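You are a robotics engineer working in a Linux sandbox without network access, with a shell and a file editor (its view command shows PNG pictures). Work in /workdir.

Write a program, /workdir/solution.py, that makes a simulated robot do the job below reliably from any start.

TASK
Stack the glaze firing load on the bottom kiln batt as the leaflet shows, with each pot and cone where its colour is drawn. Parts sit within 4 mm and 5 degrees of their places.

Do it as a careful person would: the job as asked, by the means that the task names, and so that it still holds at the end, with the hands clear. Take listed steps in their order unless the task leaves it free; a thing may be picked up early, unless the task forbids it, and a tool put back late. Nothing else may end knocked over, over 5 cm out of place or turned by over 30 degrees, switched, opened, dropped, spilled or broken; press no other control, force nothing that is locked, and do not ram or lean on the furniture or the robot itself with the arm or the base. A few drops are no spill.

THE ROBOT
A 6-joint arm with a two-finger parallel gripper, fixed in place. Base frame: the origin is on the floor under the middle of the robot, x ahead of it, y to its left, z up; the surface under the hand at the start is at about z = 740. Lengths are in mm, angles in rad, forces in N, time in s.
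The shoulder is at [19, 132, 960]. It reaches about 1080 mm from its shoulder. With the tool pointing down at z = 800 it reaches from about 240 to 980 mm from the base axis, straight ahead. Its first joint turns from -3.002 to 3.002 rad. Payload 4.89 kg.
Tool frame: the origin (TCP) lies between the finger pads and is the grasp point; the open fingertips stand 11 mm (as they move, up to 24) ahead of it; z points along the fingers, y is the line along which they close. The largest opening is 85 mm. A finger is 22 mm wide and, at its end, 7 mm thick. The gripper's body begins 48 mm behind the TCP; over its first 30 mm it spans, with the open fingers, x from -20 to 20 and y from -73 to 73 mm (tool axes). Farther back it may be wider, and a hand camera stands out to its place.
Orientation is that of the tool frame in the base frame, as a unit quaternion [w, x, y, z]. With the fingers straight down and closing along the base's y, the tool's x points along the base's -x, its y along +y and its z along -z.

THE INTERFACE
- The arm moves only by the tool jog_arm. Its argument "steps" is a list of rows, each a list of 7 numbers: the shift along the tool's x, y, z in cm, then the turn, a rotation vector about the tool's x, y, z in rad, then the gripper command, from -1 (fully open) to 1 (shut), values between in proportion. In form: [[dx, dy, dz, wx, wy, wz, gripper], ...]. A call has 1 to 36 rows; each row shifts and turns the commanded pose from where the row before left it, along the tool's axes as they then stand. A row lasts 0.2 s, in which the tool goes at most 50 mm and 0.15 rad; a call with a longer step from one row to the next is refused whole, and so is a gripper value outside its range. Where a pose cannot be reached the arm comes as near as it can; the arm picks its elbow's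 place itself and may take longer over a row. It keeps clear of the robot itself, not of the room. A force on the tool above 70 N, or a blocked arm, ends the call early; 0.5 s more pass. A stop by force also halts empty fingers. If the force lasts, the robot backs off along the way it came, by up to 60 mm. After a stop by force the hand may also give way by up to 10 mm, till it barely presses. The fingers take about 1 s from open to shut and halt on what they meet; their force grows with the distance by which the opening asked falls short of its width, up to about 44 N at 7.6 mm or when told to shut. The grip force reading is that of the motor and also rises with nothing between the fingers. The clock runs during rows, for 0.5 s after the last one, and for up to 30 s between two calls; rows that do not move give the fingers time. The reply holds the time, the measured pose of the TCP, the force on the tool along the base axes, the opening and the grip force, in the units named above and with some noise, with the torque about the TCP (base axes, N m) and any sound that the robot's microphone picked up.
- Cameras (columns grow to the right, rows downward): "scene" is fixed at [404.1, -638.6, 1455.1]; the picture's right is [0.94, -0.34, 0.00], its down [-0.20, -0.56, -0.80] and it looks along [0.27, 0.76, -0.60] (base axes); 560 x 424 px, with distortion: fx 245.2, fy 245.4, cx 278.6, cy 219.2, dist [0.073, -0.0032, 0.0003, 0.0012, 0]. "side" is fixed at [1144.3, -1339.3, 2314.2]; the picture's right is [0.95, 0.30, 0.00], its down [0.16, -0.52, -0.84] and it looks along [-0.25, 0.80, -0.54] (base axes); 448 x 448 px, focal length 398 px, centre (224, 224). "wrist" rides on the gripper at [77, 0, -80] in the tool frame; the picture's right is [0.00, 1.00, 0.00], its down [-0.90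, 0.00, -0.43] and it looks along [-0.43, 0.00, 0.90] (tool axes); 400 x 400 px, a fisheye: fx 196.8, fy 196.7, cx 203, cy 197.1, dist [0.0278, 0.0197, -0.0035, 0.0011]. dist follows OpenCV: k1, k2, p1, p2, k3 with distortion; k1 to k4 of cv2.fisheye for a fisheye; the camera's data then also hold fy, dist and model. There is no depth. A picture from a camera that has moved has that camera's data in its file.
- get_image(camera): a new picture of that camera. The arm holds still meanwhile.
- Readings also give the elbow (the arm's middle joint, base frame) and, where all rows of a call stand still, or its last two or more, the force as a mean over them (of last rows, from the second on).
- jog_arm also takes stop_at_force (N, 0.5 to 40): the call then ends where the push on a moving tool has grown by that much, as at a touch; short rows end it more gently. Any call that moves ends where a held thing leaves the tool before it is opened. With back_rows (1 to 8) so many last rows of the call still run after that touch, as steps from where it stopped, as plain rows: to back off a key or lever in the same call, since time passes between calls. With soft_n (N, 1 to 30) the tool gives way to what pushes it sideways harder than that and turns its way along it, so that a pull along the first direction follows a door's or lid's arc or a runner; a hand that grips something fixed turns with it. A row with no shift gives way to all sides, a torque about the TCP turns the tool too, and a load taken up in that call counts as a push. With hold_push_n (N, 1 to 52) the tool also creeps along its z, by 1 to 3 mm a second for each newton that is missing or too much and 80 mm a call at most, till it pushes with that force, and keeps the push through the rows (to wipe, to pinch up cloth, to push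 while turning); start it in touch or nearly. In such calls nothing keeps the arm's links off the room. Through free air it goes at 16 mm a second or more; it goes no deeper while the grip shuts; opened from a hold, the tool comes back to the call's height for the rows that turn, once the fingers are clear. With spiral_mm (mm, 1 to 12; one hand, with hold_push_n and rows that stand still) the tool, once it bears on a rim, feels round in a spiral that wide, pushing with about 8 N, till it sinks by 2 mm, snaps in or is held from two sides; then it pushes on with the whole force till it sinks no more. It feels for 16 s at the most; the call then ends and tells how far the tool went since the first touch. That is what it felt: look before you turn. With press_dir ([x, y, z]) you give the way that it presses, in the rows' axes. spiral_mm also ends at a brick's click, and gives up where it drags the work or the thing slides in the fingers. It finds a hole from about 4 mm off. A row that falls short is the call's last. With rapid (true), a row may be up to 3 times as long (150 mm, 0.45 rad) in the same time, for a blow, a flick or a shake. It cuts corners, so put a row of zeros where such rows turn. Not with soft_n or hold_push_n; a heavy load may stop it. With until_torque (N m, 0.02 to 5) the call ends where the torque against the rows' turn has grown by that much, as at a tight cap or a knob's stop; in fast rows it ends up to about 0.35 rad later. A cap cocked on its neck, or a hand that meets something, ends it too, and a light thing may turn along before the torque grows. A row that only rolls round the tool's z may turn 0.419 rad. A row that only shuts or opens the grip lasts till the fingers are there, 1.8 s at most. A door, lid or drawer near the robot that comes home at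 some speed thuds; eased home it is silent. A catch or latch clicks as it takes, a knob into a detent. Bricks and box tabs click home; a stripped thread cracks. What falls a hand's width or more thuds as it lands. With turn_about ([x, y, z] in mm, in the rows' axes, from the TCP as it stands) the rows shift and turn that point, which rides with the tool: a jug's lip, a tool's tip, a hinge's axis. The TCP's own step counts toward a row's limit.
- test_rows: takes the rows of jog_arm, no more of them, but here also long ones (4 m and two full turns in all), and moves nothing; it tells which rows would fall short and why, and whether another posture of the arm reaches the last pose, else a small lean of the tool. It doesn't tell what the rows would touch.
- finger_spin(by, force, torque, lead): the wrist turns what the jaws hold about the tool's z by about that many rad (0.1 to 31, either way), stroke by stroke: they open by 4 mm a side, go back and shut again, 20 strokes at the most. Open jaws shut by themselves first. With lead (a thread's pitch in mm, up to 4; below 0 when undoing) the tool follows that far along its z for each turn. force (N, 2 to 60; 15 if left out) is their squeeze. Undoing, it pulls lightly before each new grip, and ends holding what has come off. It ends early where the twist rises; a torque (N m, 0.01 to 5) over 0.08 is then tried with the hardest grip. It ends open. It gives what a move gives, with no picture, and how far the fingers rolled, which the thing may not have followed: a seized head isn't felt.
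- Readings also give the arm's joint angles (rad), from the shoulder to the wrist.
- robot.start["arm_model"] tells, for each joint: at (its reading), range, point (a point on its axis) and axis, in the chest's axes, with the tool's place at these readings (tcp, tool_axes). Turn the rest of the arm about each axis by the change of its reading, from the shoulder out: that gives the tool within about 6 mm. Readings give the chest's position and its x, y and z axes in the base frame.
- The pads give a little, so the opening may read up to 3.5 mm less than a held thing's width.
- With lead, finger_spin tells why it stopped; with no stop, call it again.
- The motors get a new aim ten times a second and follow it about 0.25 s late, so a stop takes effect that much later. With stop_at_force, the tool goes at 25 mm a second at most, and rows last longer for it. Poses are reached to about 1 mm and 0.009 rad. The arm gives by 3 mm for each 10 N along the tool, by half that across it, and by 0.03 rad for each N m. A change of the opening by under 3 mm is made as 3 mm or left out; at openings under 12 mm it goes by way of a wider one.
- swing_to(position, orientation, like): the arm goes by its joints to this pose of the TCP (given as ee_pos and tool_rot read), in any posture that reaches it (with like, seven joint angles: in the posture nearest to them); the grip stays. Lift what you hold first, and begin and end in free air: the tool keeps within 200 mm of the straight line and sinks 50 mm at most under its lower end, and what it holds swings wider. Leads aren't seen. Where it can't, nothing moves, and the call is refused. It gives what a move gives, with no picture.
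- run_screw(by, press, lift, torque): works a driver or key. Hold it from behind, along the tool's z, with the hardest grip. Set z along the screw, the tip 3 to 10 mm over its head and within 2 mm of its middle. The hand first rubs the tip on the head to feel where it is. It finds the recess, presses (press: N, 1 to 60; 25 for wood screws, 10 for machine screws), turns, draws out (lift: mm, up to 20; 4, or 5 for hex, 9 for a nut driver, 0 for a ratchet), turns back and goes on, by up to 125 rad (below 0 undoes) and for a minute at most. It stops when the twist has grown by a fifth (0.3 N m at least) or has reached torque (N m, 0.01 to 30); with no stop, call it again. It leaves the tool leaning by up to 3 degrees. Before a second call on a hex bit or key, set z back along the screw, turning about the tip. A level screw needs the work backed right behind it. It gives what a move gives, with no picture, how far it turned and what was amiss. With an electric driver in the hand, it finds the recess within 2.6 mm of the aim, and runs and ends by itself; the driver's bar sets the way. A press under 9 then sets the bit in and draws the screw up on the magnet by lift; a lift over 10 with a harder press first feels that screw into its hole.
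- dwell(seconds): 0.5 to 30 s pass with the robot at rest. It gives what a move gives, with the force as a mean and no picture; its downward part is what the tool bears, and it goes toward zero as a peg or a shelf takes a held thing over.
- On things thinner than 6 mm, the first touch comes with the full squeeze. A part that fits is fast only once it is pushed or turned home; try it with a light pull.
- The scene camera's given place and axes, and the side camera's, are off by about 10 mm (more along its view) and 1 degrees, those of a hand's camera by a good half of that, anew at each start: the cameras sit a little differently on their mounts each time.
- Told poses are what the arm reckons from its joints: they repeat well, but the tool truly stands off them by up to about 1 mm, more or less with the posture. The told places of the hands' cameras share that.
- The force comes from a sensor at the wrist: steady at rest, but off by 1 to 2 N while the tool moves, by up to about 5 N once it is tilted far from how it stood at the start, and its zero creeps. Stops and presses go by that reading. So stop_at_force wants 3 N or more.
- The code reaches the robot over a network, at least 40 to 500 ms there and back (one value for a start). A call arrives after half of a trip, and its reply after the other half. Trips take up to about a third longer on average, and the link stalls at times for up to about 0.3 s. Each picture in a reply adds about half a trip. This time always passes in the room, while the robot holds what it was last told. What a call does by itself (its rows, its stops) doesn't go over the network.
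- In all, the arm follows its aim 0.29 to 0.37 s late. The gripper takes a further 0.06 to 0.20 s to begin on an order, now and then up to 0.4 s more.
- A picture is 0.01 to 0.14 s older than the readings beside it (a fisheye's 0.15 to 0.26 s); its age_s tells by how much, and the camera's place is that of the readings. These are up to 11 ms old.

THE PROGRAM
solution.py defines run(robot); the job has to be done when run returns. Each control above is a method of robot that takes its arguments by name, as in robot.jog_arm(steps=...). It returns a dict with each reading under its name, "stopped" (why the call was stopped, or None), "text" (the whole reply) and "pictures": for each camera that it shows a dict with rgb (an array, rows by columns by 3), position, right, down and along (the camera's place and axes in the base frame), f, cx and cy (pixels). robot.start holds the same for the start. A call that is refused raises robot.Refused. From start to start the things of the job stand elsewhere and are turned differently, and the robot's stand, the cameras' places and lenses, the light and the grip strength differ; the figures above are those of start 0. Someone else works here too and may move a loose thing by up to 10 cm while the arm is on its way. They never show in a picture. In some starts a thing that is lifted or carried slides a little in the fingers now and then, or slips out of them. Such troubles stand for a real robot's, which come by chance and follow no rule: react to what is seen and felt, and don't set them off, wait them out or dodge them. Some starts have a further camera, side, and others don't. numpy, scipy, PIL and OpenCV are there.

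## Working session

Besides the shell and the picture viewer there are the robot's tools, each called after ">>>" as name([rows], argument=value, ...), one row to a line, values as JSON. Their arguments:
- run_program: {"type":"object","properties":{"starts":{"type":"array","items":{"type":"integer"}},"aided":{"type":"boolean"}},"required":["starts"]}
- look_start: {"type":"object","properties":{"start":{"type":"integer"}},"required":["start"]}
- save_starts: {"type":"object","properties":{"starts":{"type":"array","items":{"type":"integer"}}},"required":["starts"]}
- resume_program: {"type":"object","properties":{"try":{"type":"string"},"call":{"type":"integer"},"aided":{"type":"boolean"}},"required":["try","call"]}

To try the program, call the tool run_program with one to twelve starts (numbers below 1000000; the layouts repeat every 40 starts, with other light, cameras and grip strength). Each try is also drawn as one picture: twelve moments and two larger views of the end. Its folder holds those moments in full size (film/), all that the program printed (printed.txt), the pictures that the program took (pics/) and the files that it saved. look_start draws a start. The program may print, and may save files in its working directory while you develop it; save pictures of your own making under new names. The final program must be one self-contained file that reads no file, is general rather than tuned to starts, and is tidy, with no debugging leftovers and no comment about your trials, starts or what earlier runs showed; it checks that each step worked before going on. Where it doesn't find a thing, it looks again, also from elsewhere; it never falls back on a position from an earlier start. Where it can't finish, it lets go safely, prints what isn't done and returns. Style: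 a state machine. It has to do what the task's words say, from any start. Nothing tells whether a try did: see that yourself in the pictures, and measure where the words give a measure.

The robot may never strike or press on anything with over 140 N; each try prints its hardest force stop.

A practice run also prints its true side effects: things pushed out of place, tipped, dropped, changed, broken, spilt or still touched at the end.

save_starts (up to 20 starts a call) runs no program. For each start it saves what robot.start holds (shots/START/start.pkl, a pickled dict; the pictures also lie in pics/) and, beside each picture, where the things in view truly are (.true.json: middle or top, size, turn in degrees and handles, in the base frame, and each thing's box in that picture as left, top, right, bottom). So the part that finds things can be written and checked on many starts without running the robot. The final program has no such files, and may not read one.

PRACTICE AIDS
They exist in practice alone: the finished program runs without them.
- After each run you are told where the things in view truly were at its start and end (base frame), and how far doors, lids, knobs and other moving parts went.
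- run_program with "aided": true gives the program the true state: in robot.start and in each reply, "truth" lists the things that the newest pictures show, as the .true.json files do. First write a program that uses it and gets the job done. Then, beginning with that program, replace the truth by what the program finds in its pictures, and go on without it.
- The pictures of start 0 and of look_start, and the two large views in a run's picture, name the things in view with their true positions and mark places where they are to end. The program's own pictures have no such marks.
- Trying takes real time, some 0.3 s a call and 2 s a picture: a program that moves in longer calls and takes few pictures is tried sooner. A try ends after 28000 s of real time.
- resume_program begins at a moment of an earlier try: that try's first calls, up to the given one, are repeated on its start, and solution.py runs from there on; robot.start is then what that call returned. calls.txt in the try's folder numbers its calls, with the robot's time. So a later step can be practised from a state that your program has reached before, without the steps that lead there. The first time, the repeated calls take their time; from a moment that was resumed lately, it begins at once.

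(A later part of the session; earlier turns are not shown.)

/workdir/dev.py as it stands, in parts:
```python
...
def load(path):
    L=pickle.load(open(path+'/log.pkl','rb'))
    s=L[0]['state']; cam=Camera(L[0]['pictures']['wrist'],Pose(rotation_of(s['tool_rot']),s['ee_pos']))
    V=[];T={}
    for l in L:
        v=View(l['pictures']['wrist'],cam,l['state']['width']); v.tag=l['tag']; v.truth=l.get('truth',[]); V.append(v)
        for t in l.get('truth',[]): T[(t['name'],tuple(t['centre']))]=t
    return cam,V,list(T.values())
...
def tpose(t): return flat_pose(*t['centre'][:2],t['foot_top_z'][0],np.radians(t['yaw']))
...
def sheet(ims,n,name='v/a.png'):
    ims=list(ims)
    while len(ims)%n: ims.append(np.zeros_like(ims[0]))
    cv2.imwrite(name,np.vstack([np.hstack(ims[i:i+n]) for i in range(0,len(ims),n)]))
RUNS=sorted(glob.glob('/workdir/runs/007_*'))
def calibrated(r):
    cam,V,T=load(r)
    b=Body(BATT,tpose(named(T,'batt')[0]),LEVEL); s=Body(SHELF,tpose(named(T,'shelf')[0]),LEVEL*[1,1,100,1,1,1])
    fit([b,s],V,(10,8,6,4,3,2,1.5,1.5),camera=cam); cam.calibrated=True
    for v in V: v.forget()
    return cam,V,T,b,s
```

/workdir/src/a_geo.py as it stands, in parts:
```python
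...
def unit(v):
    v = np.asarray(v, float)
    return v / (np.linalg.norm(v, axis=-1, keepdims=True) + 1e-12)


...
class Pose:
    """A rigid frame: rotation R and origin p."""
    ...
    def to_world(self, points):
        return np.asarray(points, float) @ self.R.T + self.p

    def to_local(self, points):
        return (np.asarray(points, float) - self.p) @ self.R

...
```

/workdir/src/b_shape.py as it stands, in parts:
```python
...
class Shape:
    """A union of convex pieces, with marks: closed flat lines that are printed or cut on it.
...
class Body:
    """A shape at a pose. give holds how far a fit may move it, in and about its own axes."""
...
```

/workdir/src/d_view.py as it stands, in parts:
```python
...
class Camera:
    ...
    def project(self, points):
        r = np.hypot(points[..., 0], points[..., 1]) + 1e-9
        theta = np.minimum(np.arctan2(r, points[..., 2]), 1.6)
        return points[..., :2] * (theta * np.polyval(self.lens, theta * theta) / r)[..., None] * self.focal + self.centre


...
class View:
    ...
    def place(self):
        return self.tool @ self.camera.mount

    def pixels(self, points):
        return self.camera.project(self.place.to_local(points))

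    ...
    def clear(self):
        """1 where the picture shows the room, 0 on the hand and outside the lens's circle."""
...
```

```bash
cd /workdir; cat src/d_view.py src/f_fit.py
```

```text
from c_parts import *
# ---------------------------------------------------------------- the hand and its camera


def fingertip(opening):
    """How far the fingertips stand ahead of the TCP."""
    return -33.0 + np.sqrt(57.5 ** 2 - (opening / 2 - 5.7) ** 2)


def hand_pieces(opening):
    """The gripper as convex pieces in the tool frame."""
    tip, face = fingertip(opening), opening / 2
    right = [box(-11, 11, face, face + 8, tip - 38, tip),
             np.vstack([box(-11, 11, face + 2, face + 8, tip - 57, tip - 16),
                        box(-14, 14, face + 8, face + 31, tip - 57, tip - 44)]),
             np.vstack([box(-20, 20, face + 1, face + 14, tip - 51, tip - 38), box(-20, 20, 6, 20, -84, -70)]),
             np.vstack([box(-14, 14, face + 18, face + 31, tip - 57, tip - 45),
                        box(-14, 14, 30, 50 + 0.22 * opening, -95, -66)])]
    palm = np.vstack([box(-20, 20, -22, 22, -52, -50), turned((40, -68), (42, -95), count=12)])
    return right + [piece * [1, -1, 1] for piece in right] + [palm]


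def rotation_of(quaternion):
    w, x, y, z = quaternion
    return Rotation.from_quat([x, y, z, w]).as_matrix()


def told_place(picture):
    axes = np.column_stack([picture["right"], picture["down"], picture["along"]])
    u, _, vt = np.linalg.svd(axes)
    return Pose(u @ vt, picture["position"])


class Camera:
    """The wrist camera: its fisheye lens, its told mount and how far that is off."""

    def __init__(self, picture, tool):
        self.focal = np.array([picture["f"], picture["fy"]], float)
        self.centre = np.array([picture["cx"], picture["cy"]], float)
        self.lens = np.array([*picture["dist"][::-1], 1.0])
        self.told_mount = tool.inv() @ told_place(picture)
        self.error = np.zeros(6)
        self.calibrated = False
        self.gains = np.ones(3)

    @property
    def mount(self):
        return self.told_mount.nudged(self.error)

    def project(self, points):
        r = np.hypot(points[..., 0], points[..., 1]) + 1e-9
        theta = np.minimum(np.arctan2(r, points[..., 2]), 1.6)
        return points[..., :2] * (theta * np.polyval(self.lens, theta * theta) / r)[..., None] * self.focal + self.centre


def sample(image, pixels, method=cv2.INTER_LINEAR):
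    """The image's values at pixel positions given as a 2-D array of (column, row)."""
    return cv2.remap(image, pixels.astype(np.float32), None, method, borderMode=cv2.BORDER_CONSTANT)


class View:
    """One wrist picture, with the pose that the tool had."""

    def __init__(self, picture, camera, opening):
        self.camera, self.opening = camera, opening
        self.tool = told_place(picture) @ camera.told_mount.inv()
        self.rgb = np.asarray(picture["rgb"], np.float32)
        self.smooth = cv2.GaussianBlur(self.rgb, (0, 0), 0.6)
        self.forget()

    def forget(self):
        """Drop what was worked out under an earlier calibration."""
        self.maps = {}

    @property
    def place(self):
        return self.tool @ self.camera.mount

    def pixels(self, points):
        return self.camera.project(self.place.to_local(points))

    @property
    def clear(self):
        """1 where the picture shows the room, 0 on the hand and outside the lens's circle."""
        if "clear" not in self.maps:
            blind = np.zeros(self.rgb.shape[:2], np.uint8)
            for piece in hand_pieces(self.opening):
                outline = self.camera.project(self.camera.mount.to_local(piece))
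                cv2.fillConvexPoly(blind, cv2.convexHull(outline.round().astype(np.int32)), 1)
            margin = 5 if self.camera.calibrated else 25
            blind = cv2.dilate(blind, np.ones((margin, margin), np.uint8))
            rows, columns = np.indices(blind.shape)
            radius = np.hypot(columns - self.camera.centre[0], rows - self.camera.centre[1])
            blind[(radius > 0.5 * blind.shape[0]) & (self.smooth.max(2) < 12)] = 1
            blind[[0, -1], :] = blind[:, [0, -1]] = 1
            self.maps["clear"] = 1 - cv2.dilate(blind, np.ones((3, 3), np.uint8)).astype(np.float32)
        return self.maps["clear"]

    def shows(self, pixels):
        return sample(self.clear, np.atleast_2d(pixels)[None])[0] > 0.99
from d_view import *
# ---------------------------------------------------------------- fitting shapes to pictures

FREE = np.array([30, 30, 30, 0.5, 0.5, 0.5])
LEVEL = np.array([30, 30, 0.02, 1e-4, 1e-4, 0.5])
MOUNT_GIVE = np.array([8, 8, 8, 0.02, 0.02, 0.02])
STEP = 0.5


def visible_contour(body, view, others=()):
    """The body's edge points in a view: local points, pixels, outward normals and kinds."""
    eye = view.place.p
    points, tangents, outward, kinds = body.shape.contour(body.pose.to_local(eye))
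    if not len(points):
        return points, np.zeros((0, 2)), np.zeros((0, 2)), kinds
    world = body.pose.to_world(np.stack([points, points + 0.1 * tangents, points + 0.1 * outward]))
    pixels, ahead, outside = view.pixels(world)
    normals = unit(ahead - pixels)[:, ::-1] * [1, -1]
    normals *= np.where(((outside - pixels) * normals).sum(1) < 0, -1, 1)[:, None]
    keep = view.shows(pixels) & (np.abs((unit(eye - world[0]) * (tangents @ body.pose.R.T)).sum(1)) < 0.97)
    for other in others:
        if keep.any() and in_the_way(other, body, eye):
            keep[keep] = ~other.hides(world[0][keep], eye)
    return points[keep], pixels[keep], normals[keep], kinds[keep]


def in_the_way(other, body, eye):
    """A quick test whether the other body might hide some of this one."""
    sight, offset = eye - body.centre, other.centre - body.centre
    nearest = np.clip(offset @ sight / (sight @ sight), 0, 1) * sight
    return np.linalg.norm(offset - nearest) < other.shape.radius + body.shape.radius


def search_lines(pixels, normals, reach):
    offsets = np.arange(-reach, reach + STEP / 2, STEP)
    return offsets, pixels[:, None] + offsets[:, None] * normals[:, None]


def strongest(response, offsets, reach):
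    """For each line of responses, the offset and height of its best peak; near peaks are preferred."""
    left, here, right = response[:, :-2], response[:, 1:-1], response[:, 2:]
    offsets = offsets[1:-1]
    peaks = here * ((here >= left) & (here > right)) * np.exp(-(offsets / reach) ** 2) * (np.abs(offsets) <= reach)
    rows, best = np.arange(len(here)), peaks.argmax(1)
    a, b, c = left[rows, best], here[rows, best], right[rows, best]
    shift = np.clip(0.5 * (a - c) / np.minimum(a - 2 * b + c, -1e-6), -1, 1)
    return offsets[best] + STEP * shift, np.where(peaks[rows, best] > 0, b, 0)


def edge_offsets(view, pixels, normals, kinds, reach):
    """How far along its normal each edge truly lies, and how clear it is (0 to 1)."""
    offsets, lines = search_lines(pixels, normals, reach + 2.0)
    colours = sample(view.smooth, lines, cv2.INTER_CUBIC)
    grey = colours.mean(2)
    step = np.linalg.norm(colours[:, 5:-1] - colours[:, 1:-5], axis=2)
    valley = np.maximum(np.minimum(grey[:, 6:], grey[:, :-6]) - grey[:, 3:-3], 0)
    valley = np.where(valley > 0, (grey[:, 6:] + grey[:, :-6]) / 2 - grey[:, 3:-3], 0)
    response = np.where((kinds == PRINT)[:, None], 5 * valley, step) * sample(view.clear, lines)[:, 3:-3]
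    found, height = strongest(response, offsets[3:-3], reach)
    return found, height ** 2 / (height ** 2 + 22.0 ** 2)


def region_offsets(view, colour, pixels, normals, reach):
    """The same for the border of a patch of the given colour."""
    offsets, lines = search_lines(pixels, normals, reach + 3.5)
    total = np.cumsum(sample(view.likeness(colour), lines), axis=1)
    response = (2 * total[:, 6:-6] - total[:, :-12] - total[:, 12:]) / 6
    response *= sample(view.clear, lines)[:, 12:]
    found, height = strongest(np.maximum(response, 0), offsets[6:-6] + STEP / 2, reach)
    return found, np.clip(1.5 * height, 0, 1) ** 2


def fit(bodies, views, reaches=(3, 2, 1.5, 1.5), by_colour=False, others=(), camera=None):
    """Move the bodies (and the camera's mount, if given) till their edges meet those in the views."""
    starts = [body.pose for body in bodies]
    size = 6 * len(bodies) + 6
    for reach in reaches:
        blocks = []
        for index, body in enumerate(bodies):
            blockers = [other for other in [*bodies, *others] if other is not body]
            for view in views:
                points, pixels, normals, kinds = visible_contour(body, view, blockers)
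                if by_colour:
                    points, pixels, normals = (a[kinds == OUTLINE] for a in (points, pixels, normals))
                if len(points) < 5:
                    continue
                if by_colour:
                    found, clarity = region_offsets(view, body.colour, pixels, normals, reach)
                else:
                    found, clarity = edge_offsets(view, pixels, normals, kinds, reach)
                to_camera = view.place.inv() @ body.pose
                seen = to_camera.to_world(points)
                moved = view.camera.project(seen + 0.01 * np.eye(3)[:, None])
                slope = ((moved - pixels) * normals).sum(2).T / 0.01
                own = slope @ to_camera.R
                jacobian = np.zeros((len(points), size))
                jacobian[:, 6 * index:6 * index + 6] = np.hstack([own, np.cross(points - body.shape.middle, own)])
                jacobian[:, -6:] = -np.hstack([slope, np.cross(seen, slope)])
                blocks.append((jacobian, found, clarity, np.full(len(points), index)))
        if not blocks:
            for body in bodies:
                body.support, body.seen = 0.0, 0
            return
        jacobian, found, clarity, owner = (np.concatenate(column) for column in zip(*blocks))
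        give = np.concatenate([body.give for body in bodies] + [MOUNT_GIVE if camera else np.full(6, 1e-7)])
        drift = [np.concatenate([(body.centre - start.to_world(body.shape.middle)) @ start.R,
                                 rotvec(start.R.T @ body.pose.R)]) for body, start in zip(bodies, starts)]
        drift = np.concatenate(drift + [camera.error if camera else np.zeros(6)])
        scaled, change = jacobian * give, np.zeros(size)
        for width in (reach, reach / 2, reach / 4, reach / 4):
            weight = clarity / (1 + ((found - scaled @ change) / width) ** 2) / (0.3 + reach / 4) ** 2
            change = np.linalg.solve((scaled.T * weight) @ scaled + np.eye(size),
                                     (scaled.T * weight) @ found - drift / give)
        agree = clarity * np.exp(-((found - scaled @ change) / 0.8) ** 2)
        change *= give
        for index, body in enumerate(bodies):
            pivot = Pose(p=body.shape.middle)
            body.pose = body.pose @ pivot.nudged(change[6 * index:6 * index + 6]) @ pivot.inv()
            body.seen = int((owner == index).sum())
            body.support = float(agree[owner == index].sum() / max(body.seen, 1))
        if camera:
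            camera.error = camera.error + change[-6:]
```

```bash
cd /workdir; cat dev.py collect_tail.py collect_run.py lay.py
```

```text
import sys,pickle,glob,os,time; sys.path.insert(0,'/workdir/src')
import importlib
for f in sorted(glob.glob('/workdir/src/[a-h]_*.py')):
    globals().update(vars(importlib.import_module(os.path.basename(f)[:-3])))
np.set_printoptions(suppress=True,linewidth=200)
def load(path):
    L=pickle.load(open(path+'/log.pkl','rb'))
    s=L[0]['state']; cam=Camera(L[0]['pictures']['wrist'],Pose(rotation_of(s['tool_rot']),s['ee_pos']))
    V=[];T={}
    for l in L:
        v=View(l['pictures']['wrist'],cam,l['state']['width']); v.tag=l['tag']; v.truth=l.get('truth',[]); V.append(v)
        for t in l.get('truth',[]): T[(t['name'],tuple(t['centre']))]=t
    return cam,V,list(T.values())
def named(T,n): return [t for t in T if n in t['name']]
def tpose(t): return flat_pose(*t['centre'][:2],t['foot_top_z'][0],np.radians(t['yaw']))
def overlay(v,bodies,zoom=3,centre=None,half=None,others=()):
    im=cv2.resize(v.rgb.astype(np.uint8)[:,:,::-1],None,fx=zoom,fy=zoom,interpolation=cv2.INTER_CUBIC).copy()
    m=cv2.resize(v.clear,None,fx=zoom,fy=zoom); cs,_=cv2.findContours((m>.5).astype(np.uint8),cv2.RETR_LIST,cv2.CHAIN_APPROX_NONE); cv2.drawContours(im,cs,-1,(255,255,0),1)
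    for b in bodies:
        _,px,_,k=visible_contour(b,v,[o for o in [*bodies,*others] if o is not b])
        for p,kk in zip((px+.5)*zoom-.5,k): cv2.circle(im,tuple((p*16).round().astype(int)),12,[(0,0,255),(255,0,255),(0,200,0)][kk],-1,cv2.LINE_AA,4)
    if centre is not None:
        c=((v.pixels(np.asarray(centre,float))+.5)*zoom).astype(int); h=int(half*zoom)
        im=cv2.copyMakeBorder(im,2000,2000,2000,2000,cv2.BORDER_CONSTANT)[c[1]-h+2000:c[1]+h+2000,c[0]-h+2000:c[0]+h+2000]
    return im
def sheet(ims,n,name='v/a.png'):
    ims=list(ims)
    while len(ims)%n: ims.append(np.zeros_like(ims[0]))
    cv2.imwrite(name,np.vstack([np.hstack(ims[i:i+n]) for i in range(0,len(ims),n)]))
RUNS=sorted(glob.glob('/workdir/runs/007_*'))
def calibrated(r):
    cam,V,T=load(r)
    b=Body(BATT,tpose(named(T,'batt')[0]),LEVEL); s=Body(SHELF,tpose(named(T,'shelf')[0]),LEVEL*[1,1,100,1,1,1])
    fit([b,s],V,(10,8,6,4,3,2,1.5,1.5),camera=cam); cam.calibrated=True
    for v in V: v.forget()
    return cam,V,T,b,s
import pickle
CAM = np.array([77., 0, -80]); LOOK = np.array([-0.4328, 0, 0.9015])
class Arm:
    def __init__(s, robot):
        s.r = robot; s.g = -1.; s.log = []; s.take(robot.start)
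    def take(s, r):
        s.last = r; q=r['tool_rot']; s.T = Pose(Rotation.from_quat([q[1],q[2],q[3],q[0]]).as_matrix(), r['ee_pos'])
    def follow(s, path, **kw):
        rows=[]; c=s.T
        for T in path:
            rows.append([*map(float,c.to_local(T.p)/10),*map(float,rotvec(c.R.T@T.R)),s.g]); c=T
        rows+=[[0,0,0,0,0,0,s.g]]*4
        for i in range(0,len(rows),36):
            s.take(s.r.jog_arm(steps=rows[i:i+36],**kw))
            if s.last['stopped']: print('STOP',s.last['stopped'])
        e=np.linalg.norm(s.T.p-path[-1].p)
        if e>2.5: print('short',e,path[-1].p)
    def line(s,T,step=40,**kw):
        rv=rotvec(s.T.R.T@T.R); n=max(1,int(np.ceil(max(np.linalg.norm(T.p-s.T.p)/step,np.linalg.norm(rv)/.13))))
        s.follow([Pose(s.T.R@rot(rv*k/n),s.T.p+(T.p-s.T.p)*k/n) for k in range(1,n+1)],**kw)
    def joint(s,T):
        q1=joints_for(T)
        if q1 is None: print('unreachable',T.p); return False
        j=s.last['joint angles']; q0=np.array(j[:2]+j[3:])
        for n in range(1,100):
            P=[s.T]+[arm_points(q0+(q1-q0)*k/n)[4] for k in range(1,n+1)]
            if all(np.linalg.norm(a.p-b.p)<45 and np.linalg.norm(rotvec(a.R.T@b.R))<.14 for a,b in zip(P,P[1:])): break
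        s.follow(P[1:]); return True
    def grip(s, g, n=3):
        s.g = g
        s.take(s.r.jog_arm(steps=[[0,0,0,0,0,0,g]]*n)); print('grip', g, s.last['width'], s.last['finger_force'], s.last['ee_pos'], s.last['ft_force'])
    def shot(s, tag):
        r = s.r.get_image(camera='wrist'); r['tag']=tag
        r['state'] = {k: v for k, v in s.last.items() if k != 'pictures'}
        s.log.append(r); return r
    def save(s): pickle.dump(s.log, open('log.pkl', 'wb'))
def run(robot):
    a = Arm(robot)
    a.line(a.T.shifted([0,0,1130-a.T.p[2]]))
    th={}
    for az,d in [(-15,90),(20,90),(55,90),(40,-90),(5,-90),(-25,-90)]:
        az=np.radians(az); p=ARM_FOOT+heading(az)*640; p[2]=1130
        a.joint(Pose(tool_rotation(az+np.radians(d)),p))
        for t in a.shot('over')['truth']: th[t['name']]=t
    sh=th['perforated shelf']; yaw=np.radians(round(sh['yaw']/45)*45); u=heading(yaw); n=heading(yaw-np.pi/2)
    o=np.array(sh['centre'])-277*u-153*n
    b=np.array(th['bottom kiln batt']['centre'])
    def go(T,tag):
        while True:
            q=joints_for(T)
            if q is not None and q[1]<1.1: break
            d=T.p-ARM_FOOT; d[2]=0
            if np.linalg.norm(d)<450: print('skip',tag); return
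            T=T.shifted(-unit(d)*10)
        a.joint(T); a.shot(tag)
    first=True
    for row,us in ((230,(-420,-280,-140,0,140,280)),(330,(350,200,-200,-350))):
      for k,uu in enumerate(us):
        p=o+u*uu+n*row; p[2]=930
        az=np.arctan2(p[1],p[0]-60)
        T=Pose(tool_rotation(az if row==230 else az-np.pi/2),p)
        if first: a.joint(T.shifted([0,0,120])); first=False
        go(T,'survey')
    az=np.arctan2(b[1],b[0]-60)
    for dy,z,lean in [(-140,900,0),(-70,870,0),(0,900,.3),(70,930,0),(140,870,0),(0,860,0)]:
        R=tool_rotation(az+np.radians(dy),lean,az)
        look=R@LOOK
        p=b-look*(z+80-750)/-look[2]-R@CAM+ (R@[1,0,0])*-20
        go(Pose(R,p),'calib')
    a.line(a.T.shifted([0,0,100]))
    if abs(b[0]-774)<2 and abs(b[1]-35)<2:
        def close(t,yaw,lean,d,dz=0):
            R=tool_rotation(np.radians(yaw),np.radians(lean)); T=Pose(R,np.array(t)-R@LOOK*d-R@CAM+[0,0,dz])
            H=Pose(R,[T.p[0],T.p[1],930])
            if joints_for(T) is None or joints_for(H) is None or joints_for(T)[1]>1.15: print('no',t,yaw); return
            a.joint(H); a.line(T); a.shot('close'); a.line(H); print(T.p.round())
        close((826,335,790),0,30,135,25)
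        close((826,275,790),70,30,135,25)
        close((826,335,790),120,30,135,25)
        close((826,335,780),170,0,140,20)
        close((728,-123,780),-140,30,140,25)
        close((729,-231,755),-20,10,135,10)
        close((610,29,790),-100,35,140,25)
        close((850,60,755),60,30,135,15)
        close((774,35,755),150,30,165,15)
    a.save()
import json,pickle,glob,sys,os
import numpy as np
def truth(s):
    th={}
    for f in sorted(glob.glob(f'shots/{s}/pics/*.true.json')):
        for t in json.load(open(f))['things']:
            th[(t['name'],tuple(t['centre']))]=t
    return list(th.values())
if __name__=='__main__':
  for s in map(int,sys.argv[1:]):
    st=pickle.load(open(f'shots/{s}/start.pkl','rb'))
    print('START',s,st['ee_pos'],'scene',st['pictures']['scene']['position'],st['pictures']['scene']['rgb'].shape, st['pictures']['wrist']['rgb'].shape, st['pictures']['wrist']['f'],st['pictures']['wrist'].get('model'), st['chest position'])
    for t in sorted(truth(s),key=lambda t:t['name']):
        print('   ',t['name'],[int(c) for c in t['centre']],[int(c) for c in t['size']],int(t['yaw']),t['tilt'],[int(c) for c in t['foot_top_z']])
```

View /workdir/start0/pics/000_scene.png

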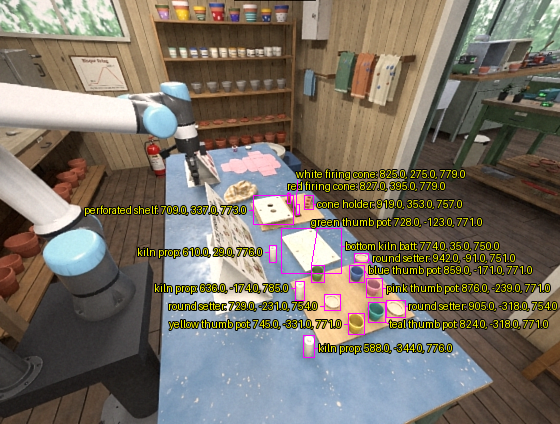

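```bash
cd /workdir; cat > t.py <<'E'
from dev import *
cam,V,T=load('runs/007_start82')
print([v.tag for v in V])
sheet([v.rgb.astype(np.uint8)[:,:,::-1] for v in V[:16]],4)
for t in T: print(t)
E
python3 t.py; ls runs/007_start82 runs/007_start82/pics | head -40
```

```text
['over', 'over', 'over', 'over', 'over', 'over', 'survey', 'survey', 'survey', 'survey', 'survey', 'survey', 'survey', 'survey', 'survey', 'survey', 'calib', 'calib', 'calib', 'calib', 'calib', 'calib']
{'name': 'bottom kiln batt', 'centre': [769.0, 199.0, 750.0], 'size': [220.0, 160.0, 21.0], 'yaw': -76.0, 'tilt': 0, 'foot_top_z': [740.0, 761.0]}
{'name': 'kiln prop', 'centre': [687.0, -169.0, 785.0], 'size': [26.0, 26.0, 73.0], 'yaw': -41.0, 'tilt': 0, 'foot_top_z': [749.0, 822.0]}
{'name': 'round setter', 'centre': [905.0, -168.0, 754.0], 'size': [51.0, 51.0, 11.0], 'yaw': 90.0, 'tilt': 0, 'foot_top_z': [749.0, 760.0]}
{'name': 'kiln prop', 'centre': [485.0, -150.0, 776.0], 'size': [26.0, 26.0, 73.0], 'yaw': 37.0, 'tilt': 0, 'foot_top_z': [740.0, 813.0]}
{'name': 'round setter', 'centre': [952.0, -82.0, 754.0], 'size': [51.0, 51.0, 11.0], 'yaw': 52.0, 'tilt': 21, 'foot_top_z': [736.0, 772.0]}
{'name': 'kiln prop', 'centre': [663.0, 8.0, 785.0], 'size': [26.0, 26.0, 73.0], 'yaw': 90.0, 'tilt': 0, 'foot_top_z': [749.0, 822.0]}
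{'name': 'round setter', 'centre': [725.0, -83.0, 754.0], 'size': [51.0, 51.0, 11.0], 'yaw': -69.0, 'tilt': 0, 'foot_top_z': [749.0, 760.0]}
{'name': 'blue thumb pot', 'centre': [825.0, 8.0, 771.0], 'size': [46.0, 45.0, 44.0], 'yaw': 90.0, 'tilt': 0, 'foot_top_z': [749.0, 793.0]}
{'name': 'yellow thumb pot', 'centre': [820.0, -72.0, 771.0], 'size': [46.0, 45.0, 44.0], 'yaw': 50.0, 'tilt': 0, 'foot_top_z': [749.0, 793.0]}
{'name': 'teal thumb pot', 'centre': [828.0, -199.0, 771.0], 'size': [46.0, 45.0, 44.0], 'yaw': 178.0, 'tilt': 0, 'foot_top_z': [749.0, 793.0]}
{'name': 'pink thumb pot', 'centre': [892.0, 26.0, 771.0], 'size': [46.0, 45.0, 44.0], 'yaw': -65.0, 'tilt': 0, 'foot_top_z': [749.0, 793.0]}
{'name': 'green thumb pot', 'centre': [750.0, 25.0, 771.0], 'size': [46.0, 45.0, 44.0], 'yaw': -102.0, 'tilt': 0, 'foot_top_z': [749.0, 793.0]}
{'name': 'perforated shelf', 'centre': [705.0, 517.0, 773.0], 'size': [210.0, 150.0, 8.0], 'yaw': 93.0, 'tilt': 0, 'foot_top_z': [769.0, 777.0]}
{'name': 'cone holder', 'centre': [928.0, 428.0, 757.0], 'size': [104.0, 28.0, 16.0], 'yaw': -33.0, 'tilt': 0, 'foot_top_z': [749.0, 765.0]}
{'name': 'red firing cone', 'centre': [818.0, 584.0, 779.0], 'size': [16.0, 13.0, 60.0], 'yaw': 93.0, 'tilt': 0, 'foot_top_z': [749.0, 809.0]}
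{'name': 'white firing cone', 'centre': [825.0, 464.0, 779.0], 'size': [16.0, 13.0, 60.0], 'yaw': 93.0, 'tilt': 0, 'foot_top_z': [749.0, 809.0]}
runs/007_start82:
calls.txt
film
film.png
log.pkl
pics
printed.txt
solution.py

runs/007_start82/pics:
000_scene.json
000_scene.png
000_side.json
000_side.png
000_wrist.json
000_wrist.png
004_wrist.json
004_wrist.png
006_wrist.json
006_wrist.png
009_wrist.json
009_wrist.png
012_wrist.json
012_wrist.png
014_wrist.json
014_wrist.png
017_wrist.json
017_wrist.png
021_wrist.json
021_wrist.png
023_wrist.json
023_wrist.png
026_wrist.json
026_wrist.png
028_wrist.json
028_wrist.png
031_wrist.json
031_wrist.png
033_wrist.json
033_wrist.png
```

View /workdir/v/a.png

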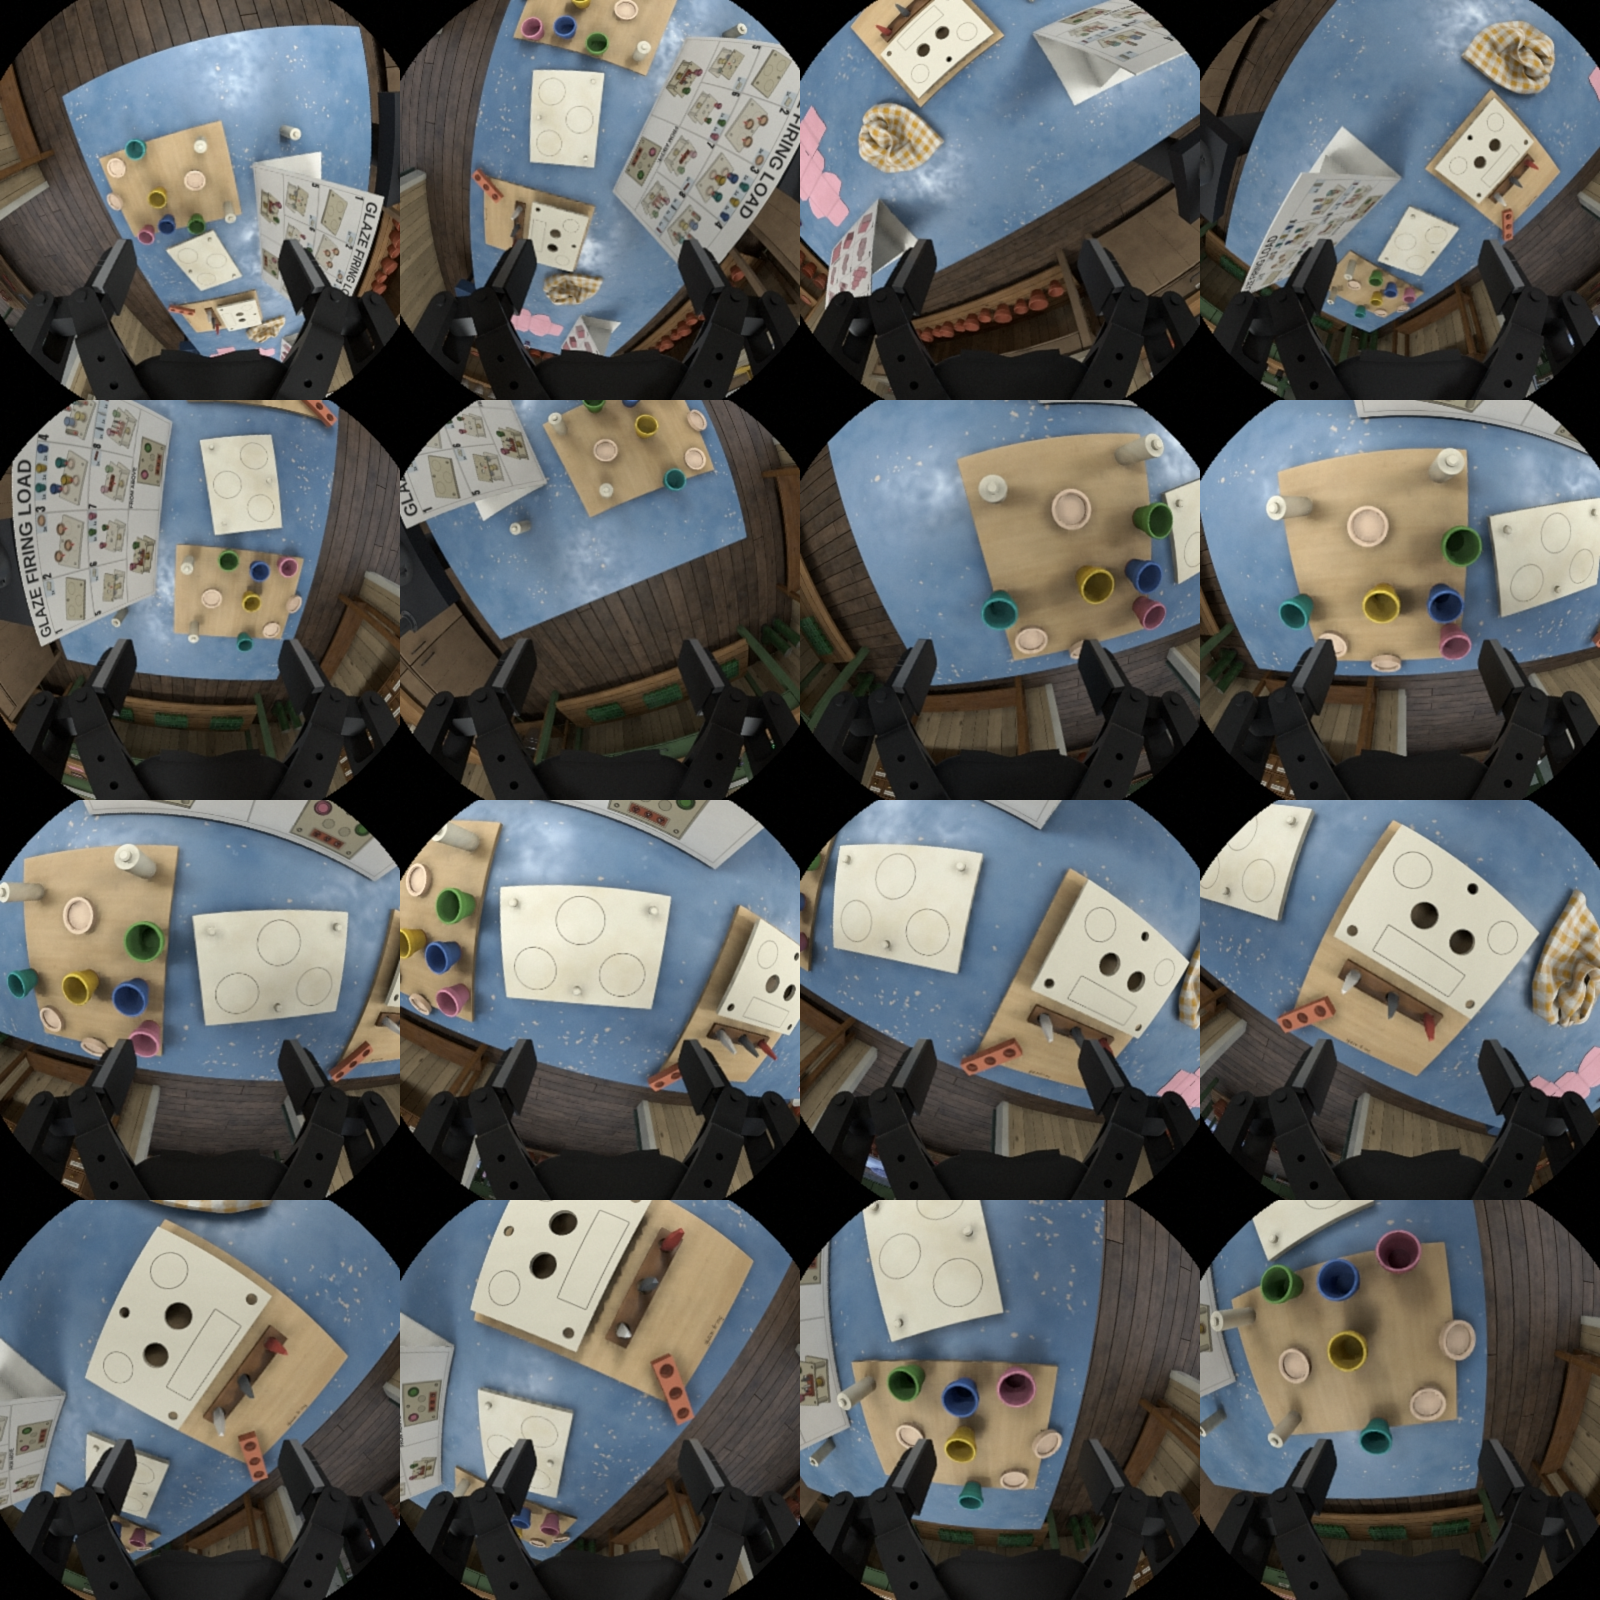

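```bash
cd /workdir; sed -i "s/RUNS=sorted(glob.glob('\/workdir\/runs\/007_\*'))/RUNS=sorted(glob.glob('\/workdir\/runs\/007_*'))+sorted(glob.glob('\/workdir\/runs\/006_*'))/" dev.py
cat > stats.py <<'E'
from dev import *
rng=np.random.default_rng(0)
def mask_of(v,b,shrink=1):
    m=np.zeros((400,400),np.uint8)
    for pc in b.shape.pieces:
        px=v.pixels(b.pose.to_world(np.vstack([pc,b.shape.points]) if len(b.shape.pieces)==1 else pc))
        cv2.fillConvexPoly(m,cv2.convexHull(px.round().astype(np.int32)),1)
    return m
out={}
for r in RUNS[:8]:
    cam,V,T,b,s=calibrated(r)
    B=[('batt',b),('shelf',s)]
    for t in T:
        n=t['name']
        if t['tilt']>5: 
            B.append(('x',Body(Shape([box(-45,45,-45,45,0,40)]),tpose(t)))); continue
        for key,sh in [('pot',POT),('setter',SETTER),('prop',PROP),('holder',HOLDER),('firing cone',CONE)]:
            if key in n:
                nm=n.split()[0] if key in('pot','firing cone') else key
                B.append((nm,Body(sh,tpose(t),LEVEL)))
    cs=[x for n,x in B if n in('red','white')]
    if len(cs)==2:
        g=Pose(cs[0].pose.R,(cs[0].pose.p+cs[1].pose.p)/2); B.append(('grey',Body(CONE,g,LEVEL)))
        B.append(('rack',Body(Shape([box(-75,75,-12,12,0,10)]),g,LEVEL)))
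        B.append(('board',Body(Shape([box(-90,90,-80,-25,-1,0)]),g,LEVEL)))
    for v in V:
        if v.tag not in('survey','over'): continue
        M=[mask_of(v,x) for n,x in B]
        ref=np.percentile(v.smooth.max(2)[v.clear>0],80)
        for i,(n,x) in enumerate(B):
            if n=='x': continue
            m=cv2.erode(M[i],np.ones((3,3),np.uint8))*(v.clear>0)
            for j in range(len(B)):
                if j!=i and (np.linalg.norm(B[j][1].centre-v.place.p)<np.linalg.norm(x.centre-v.place.p)+30 or n in('rack','board')) and not (B[j][0] in('rack','board') and n not in('rack','board')): m=m*(1-cv2.dilate(M[j],np.ones((3,3),np.uint8)))
            px=v.smooth[m>0]
            if len(px)>20:
                px=px[rng.integers(len(px),size=min(len(px),150))]
                out.setdefault(n,[]).append(np.column_stack([px,np.full(len(px),ref),np.full(len(px),RUNS.index(r))]))
        px=v.smooth[v.clear>0]; px=px[rng.integers(len(px),size=400)]
        out.setdefault('all',[]).append(np.column_stack([px,np.full(len(px),ref),np.full(len(px),RUNS.index(r))]))
out={k:np.vstack(x) for k,x in out.items()}
pickle.dump(out,open('colours2.pkl','wb'))
E
python3 stats.py; cat > t.py <<'E'
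from dev import *
D=pickle.load(open('colours2.pkl','rb'))
im=np.full((900,1500,3),255,np.uint8)
col=dict(all=(200,200,200),batt=(0,0,0),shelf=(0,0,0),board=(60,150,200),rack=(20,60,110),setter=(255,0,255),prop=(255,200,0),holder=(0,100,255),red=(0,0,200),white=(0,255,0),grey=(100,100,100),blue=(255,0,0),yellow=(0,200,220),teal=(150,150,0),pink=(180,100,255),green=(0,130,0))
for k in col:
    x=D[k]; a=np.log((x[:,0]+6)/(x[:,1]+6)); b=np.log((x[:,2]+6)/(x[:,1]+6)); v=np.log(x[:,:3].max(1)/x[:,3])
    print(k,len(x),*[np.percentile(q,[3,25,50,75,97]).round(2) for q in(a,b,v)],np.corrcoef(a,b)[0,1].round(2),np.corrcoef(v,b)[0,1].round(2))
    idx=np.random.default_rng(0).integers(len(x),size=20000 if k=='all' else 1200)
    for i in idx:
        cv2.circle(im,(int(450+a[i]*400),int(300-b[i]*400)),0,col[k],-1)
        cv2.circle(im,(int(1200+a[i]*900),int(350-b[i]*900)),0,col[k],-1) if abs(a[i])<.33 else 0
cv2.imwrite('v/a.png',im)
for r in range(8):
    print(r,[ (k,np.median(np.log((D[k][D[k][:,4]==r][:,[0,2]]+6)/(D[k][D[k][:,4]==r][:,[1]]+6)),0).round(2).tolist()) for k in('batt','prop','setter','board')],np.percentile(D['all'][D['all'][:,4]==r][:,3],[0,50,100]).round())
E
python3 t.py
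```

```text
all 51200 [-0.25 -0.16  0.01  0.13  0.29] [-0.41 -0.21 -0.06  0.13  0.21] [-1.33 -0.56 -0.2  -0.03  0.13] -0.79 0.31
batt 16901 [-0.12 -0.    0.    0.02  0.05] [-0.13 -0.1  -0.08 -0.04  0.09] [-0.63  0.    0.05  0.12  0.23] -0.86 -0.47
shelf 12546 [-0.02 -0.    0.01  0.03  0.14] [-0.29 -0.1  -0.08 -0.05 -0.  ] [-1.05 -0.    0.03  0.11  0.27] -0.9 0.79
board 11890 [0.04 0.12 0.13 0.15 0.18] [-0.32 -0.29 -0.28 -0.26 -0.22] [-0.26 -0.09 -0.02  0.02  0.14] -0.27 0.03
rack 9455 [0.17 0.24 0.26 0.29 0.33] [-0.41 -0.34 -0.3  -0.26 -0.18] [-1.21 -0.86 -0.69 -0.56 -0.41] -0.73 -0.33
setter 26351 [0.   0.08 0.11 0.13 0.2 ] [-0.27 -0.17 -0.15 -0.12 -0.08] [-0.47 -0.04  0.06  0.12  0.23] -0.73 0.56
prop 27927 [-0.05 -0.    0.02  0.05  0.12] [-0.23 -0.13 -0.1  -0.06  0.  ] [-0.67 -0.33 -0.16  0.03  0.2 ] -0.91 0.12
holder 9055 [0.28 0.41 0.45 0.5  0.58] [-0.39 -0.3  -0.26 -0.22 -0.12] [-0.88 -0.52 -0.29 -0.12  0.01] -0.61 0.25
red 6680 [0.27 0.56 0.65 0.7  0.76] [-0.29 -0.2  -0.16 -0.13 -0.06] [-1.14 -0.68 -0.5  -0.36 -0.11] 0.19 -0.12
white 7541 [-0.01  0.02  0.04  0.07  0.12] [-0.19 -0.11 -0.08 -0.06 -0.02] [-0.89 -0.45 -0.26 -0.13  0.02] -0.83 -0.01
grey 5856 [-0.04  0.    0.04  0.07  0.16] [-0.22 -0.11 -0.05 -0.02  0.04] [-1.6  -1.17 -0.96 -0.79 -0.34] -0.86 -0.4
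blue 12658 [-0.41 -0.3  -0.25 -0.2   0.03] [0.09 0.31 0.38 0.44 0.6 ] [-1.52 -0.97 -0.74 -0.5  -0.19] -0.91 -0.44
yellow 10629 [0.06 0.14 0.18 0.22 0.29] [-1.36 -0.97 -0.88 -0.75 -0.47] [-1.05 -0.58 -0.37 -0.17  0.08] -0.73 0.59
teal 10908 [-0.96 -0.72 -0.65 -0.57 -0.15] [-0.21 -0.09 -0.05 -0.02  0.03] [-1.63 -1.01 -0.79 -0.55 -0.21] -0.6 0.01
pink 12131 [0.27 0.39 0.45 0.5  0.67] [-0.09  0.06  0.11  0.15  0.21] [-1.18 -0.66 -0.43 -0.21  0.05] 0.42 -0.38
green 12106 [-0.51 -0.37 -0.32 -0.27 -0.06] [-0.88 -0.64 -0.58 -0.53 -0.4 ] [-1.85 -1.1  -0.85 -0.58 -0.25] 0.54 0.55
0 [('batt', [0.0, -0.07]), ('prop', [0.04, -0.11]), ('setter', [0.08, -0.16]), ('board', [0.17, -0.29])] [205. 240. 255.]
1 [('batt', [0.01, -0.06]), ('prop', [0.02, -0.08]), ('setter', [0.11, -0.13]), ('board', [0.14, -0.25])] [179. 208. 231.]
2 [('batt', [0.02, -0.1]), ('prop', [0.02, -0.11]), ('setter', [0.12, -0.15]), ('board', [0.14, -0.27])] [147. 180. 213.]
3 [('batt', [0.03, -0.11]), ('prop', [0.03, -0.1]), ('setter', [0.13, -0.15]), ('board', [0.15, -0.29])] [159. 181. 227.]
4 [('batt', [-0.01, -0.05]), ('prop', [-0.02, -0.05]), ('setter', [0.09, -0.11]), ('board', [0.11, -0.23])] [181. 203. 233.]
5 [('batt', [0.0, -0.02]), ('prop', [0.0, -0.09]), ('setter', [0.03, -0.14]), ('board', [0.11, -0.3])] [236. 251. 255.]
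6 [('batt', [-0.0, -0.1]), ('prop', [-0.0, -0.09]), ('setter', [0.09, -0.15]), ('board', [0.12, -0.28])] [193. 207. 247.]
7 [('batt', [0.0, -0.05]), ('prop', [0.05, -0.14]), ('setter', [0.09, -0.18]), ('board', [0.15, -0.31])] [145. 235. 255.]
```

View /workdir/v/a.png

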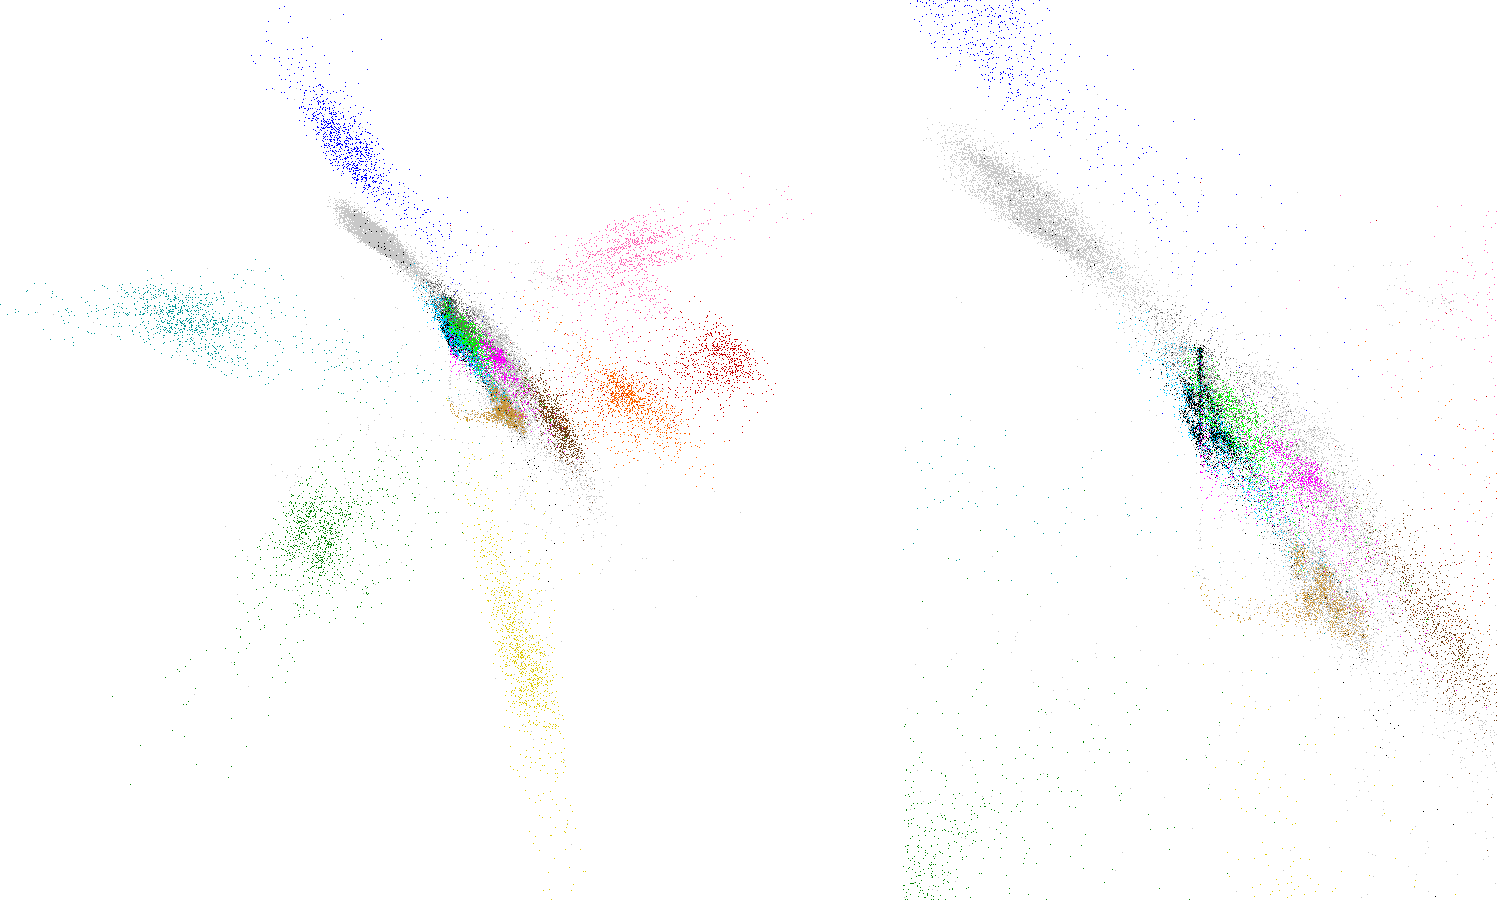

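```bash
cd /workdir; python3 - <<'E'
s=open('src/d_view.py').read()
s=s.replace('''# ---------------------------------------------------------------- the hand and its camera

''','''# ---------------------------------------------------------------- colours
# log(red / green), log(blue / green), their spread along and across the hue, log brightness, its spread

COLOURS = {
    "white": (0.02, -0.08, 0.060, 0.025, -0.10, 0.25),
    "clay": (0.11, -0.15, 0.045, 0.025, 0.03, 0.16),
    "grey": (0.03, -0.05, 0.070, 0.035, -1.00, 0.25),
    "terracotta": (0.45, -0.26, 0.080, 0.050, -0.32, 0.28),
    "red": (0.65, -0.16, 0.090, 0.055, -0.50, 0.28),
    "blue": (-0.26, 0.39, 0.090, 0.035, -0.75, 0.30),
    "yellow": (0.18, -0.88, 0.200, 0.070, -0.38, 0.30),
    "teal": (-0.65, -0.05, 0.170, 0.070, -0.80, 0.35),
    "pink": (0.45, 0.10, 0.100, 0.060, -0.43, 0.33),
    "green": (-0.32, -0.58, 0.130, 0.080, -0.85, 0.40),
    "board": (0.13, -0.28, 0.040, 0.028, -0.05, 0.16),
    "dark wood": (0.24, -0.28, 0.100, 0.035, -0.80, 0.35),
    "table": (-0.16, 0.15, 0.060, 0.030, -0.15, 0.25),
}
NEUTRAL = np.array([-0.03, 0.0])
ALIKE = {"white": ("clay", 0.4), "clay": ("white", 0.4)}


def tints(rgb):
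    logs = np.log(rgb + 6.0)
    return logs[..., 0] - logs[..., 1], logs[..., 2] - logs[..., 1]


def classify(rgb, exposure, cast):
    """For each colour, how likely it is that each pixel shows it."""
    red, blue = tints(rgb)
    brightness = np.log((rgb.max(-1) + 1) / exposure)
    clipped = (rgb[..., 0] > 250) & (rgb[..., 1] < 250)
    odds = {}
    for name, (mean_red, mean_blue, lengthwise, crosswise, level, spread) in COLOURS.items():
        cos, sin = unit(np.array([mean_red, mean_blue]) - NEUTRAL).tolist()
        a, b = red - float(mean_red + cast[0]), blue - float(mean_blue + cast[1])
        a = np.where(clipped & (a < 0), 0.3 * a, a)
        miss = (((a * cos + b * sin) / lengthwise) ** 2 + ((b * cos - a * sin) / crosswise) ** 2
                + ((brightness - level) / spread) ** 2)
        odds[name] = (1 + miss / 6) ** -4.5 / (lengthwise * crosswise * spread)
    total = sum(odds.values()) + 1.0
    return {name: value / total for name, value in odds.items()}


# ---------------------------------------------------------------- the hand and its camera

''')
s=s.replace("self.gains = np.ones(3)","self.cast = np.zeros(2)")
s+='''
    def likeness(self, colour):
        """For each pixel, from 0 to 1, how much it looks like the colour."""
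        if "colours" not in self.maps:
            exposure = float(np.percentile(self.smooth.max(2)[self.clear > 0], 80))
            self.maps["colours"] = classify(self.smooth, max(exposure, 120.0), self.camera.cast)
        similar, share = ALIKE.get(colour, (colour, 0.0))
        return self.maps["colours"][colour] + share * self.maps["colours"][similar]

    def covered(self, bodies, margin=5):
        """1 on and near the bodies' images."""
        mask = np.zeros(self.rgb.shape[:2], np.uint8)
        for body in bodies:
            for facet in body.shape.facets:
                seen = self.place.to_local(body.pose.to_world(facet))
                if seen[:, 2].min() > 5:
                    cv2.fillConvexPoly(mask, cv2.convexHull(self.camera.project(seen).round().astype(np.int32)), 1)
        return cv2.dilate(mask, np.ones((margin, margin), np.uint8))
'''
open('src/d_view.py','w').write(s)
E
cat > t.py <<'E'
from dev import *
pal=dict(zip(COLOURS,[(255,255,255),(255,0,255),(110,110,110),(0,120,255),(0,0,255),(255,0,0),(0,255,255),(200,200,0),(200,140,255),(0,200,0),(60,110,140),(20,40,70),(90,60,30)]))
ims=[]
for r,i in [(0,7),(5,7),(7,7),(2,13),(5,12),(3,1)]:
    cam,V,T=load(RUNS[r]); v=V[i]; t=time.time(); v.likeness('white'); print(time.time()-t,v.maps['colours']['white'].dtype)
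    im=sum(v.maps['colours'][k][...,None]*np.array(pal[k]) for k in pal)*v.clear[...,None]
    ims+=[v.rgb[:,:,::-1].astype(np.uint8),im.astype(np.uint8)]
sheet(ims,4)
E
python3 t.py
```

```text
0.061419010162353516 float32
0.041699886322021484 float32
0.05175662040710449 float32
0.05467867851257324 float32
0.08062958717346191 float32
0.06428837776184082 float32
```

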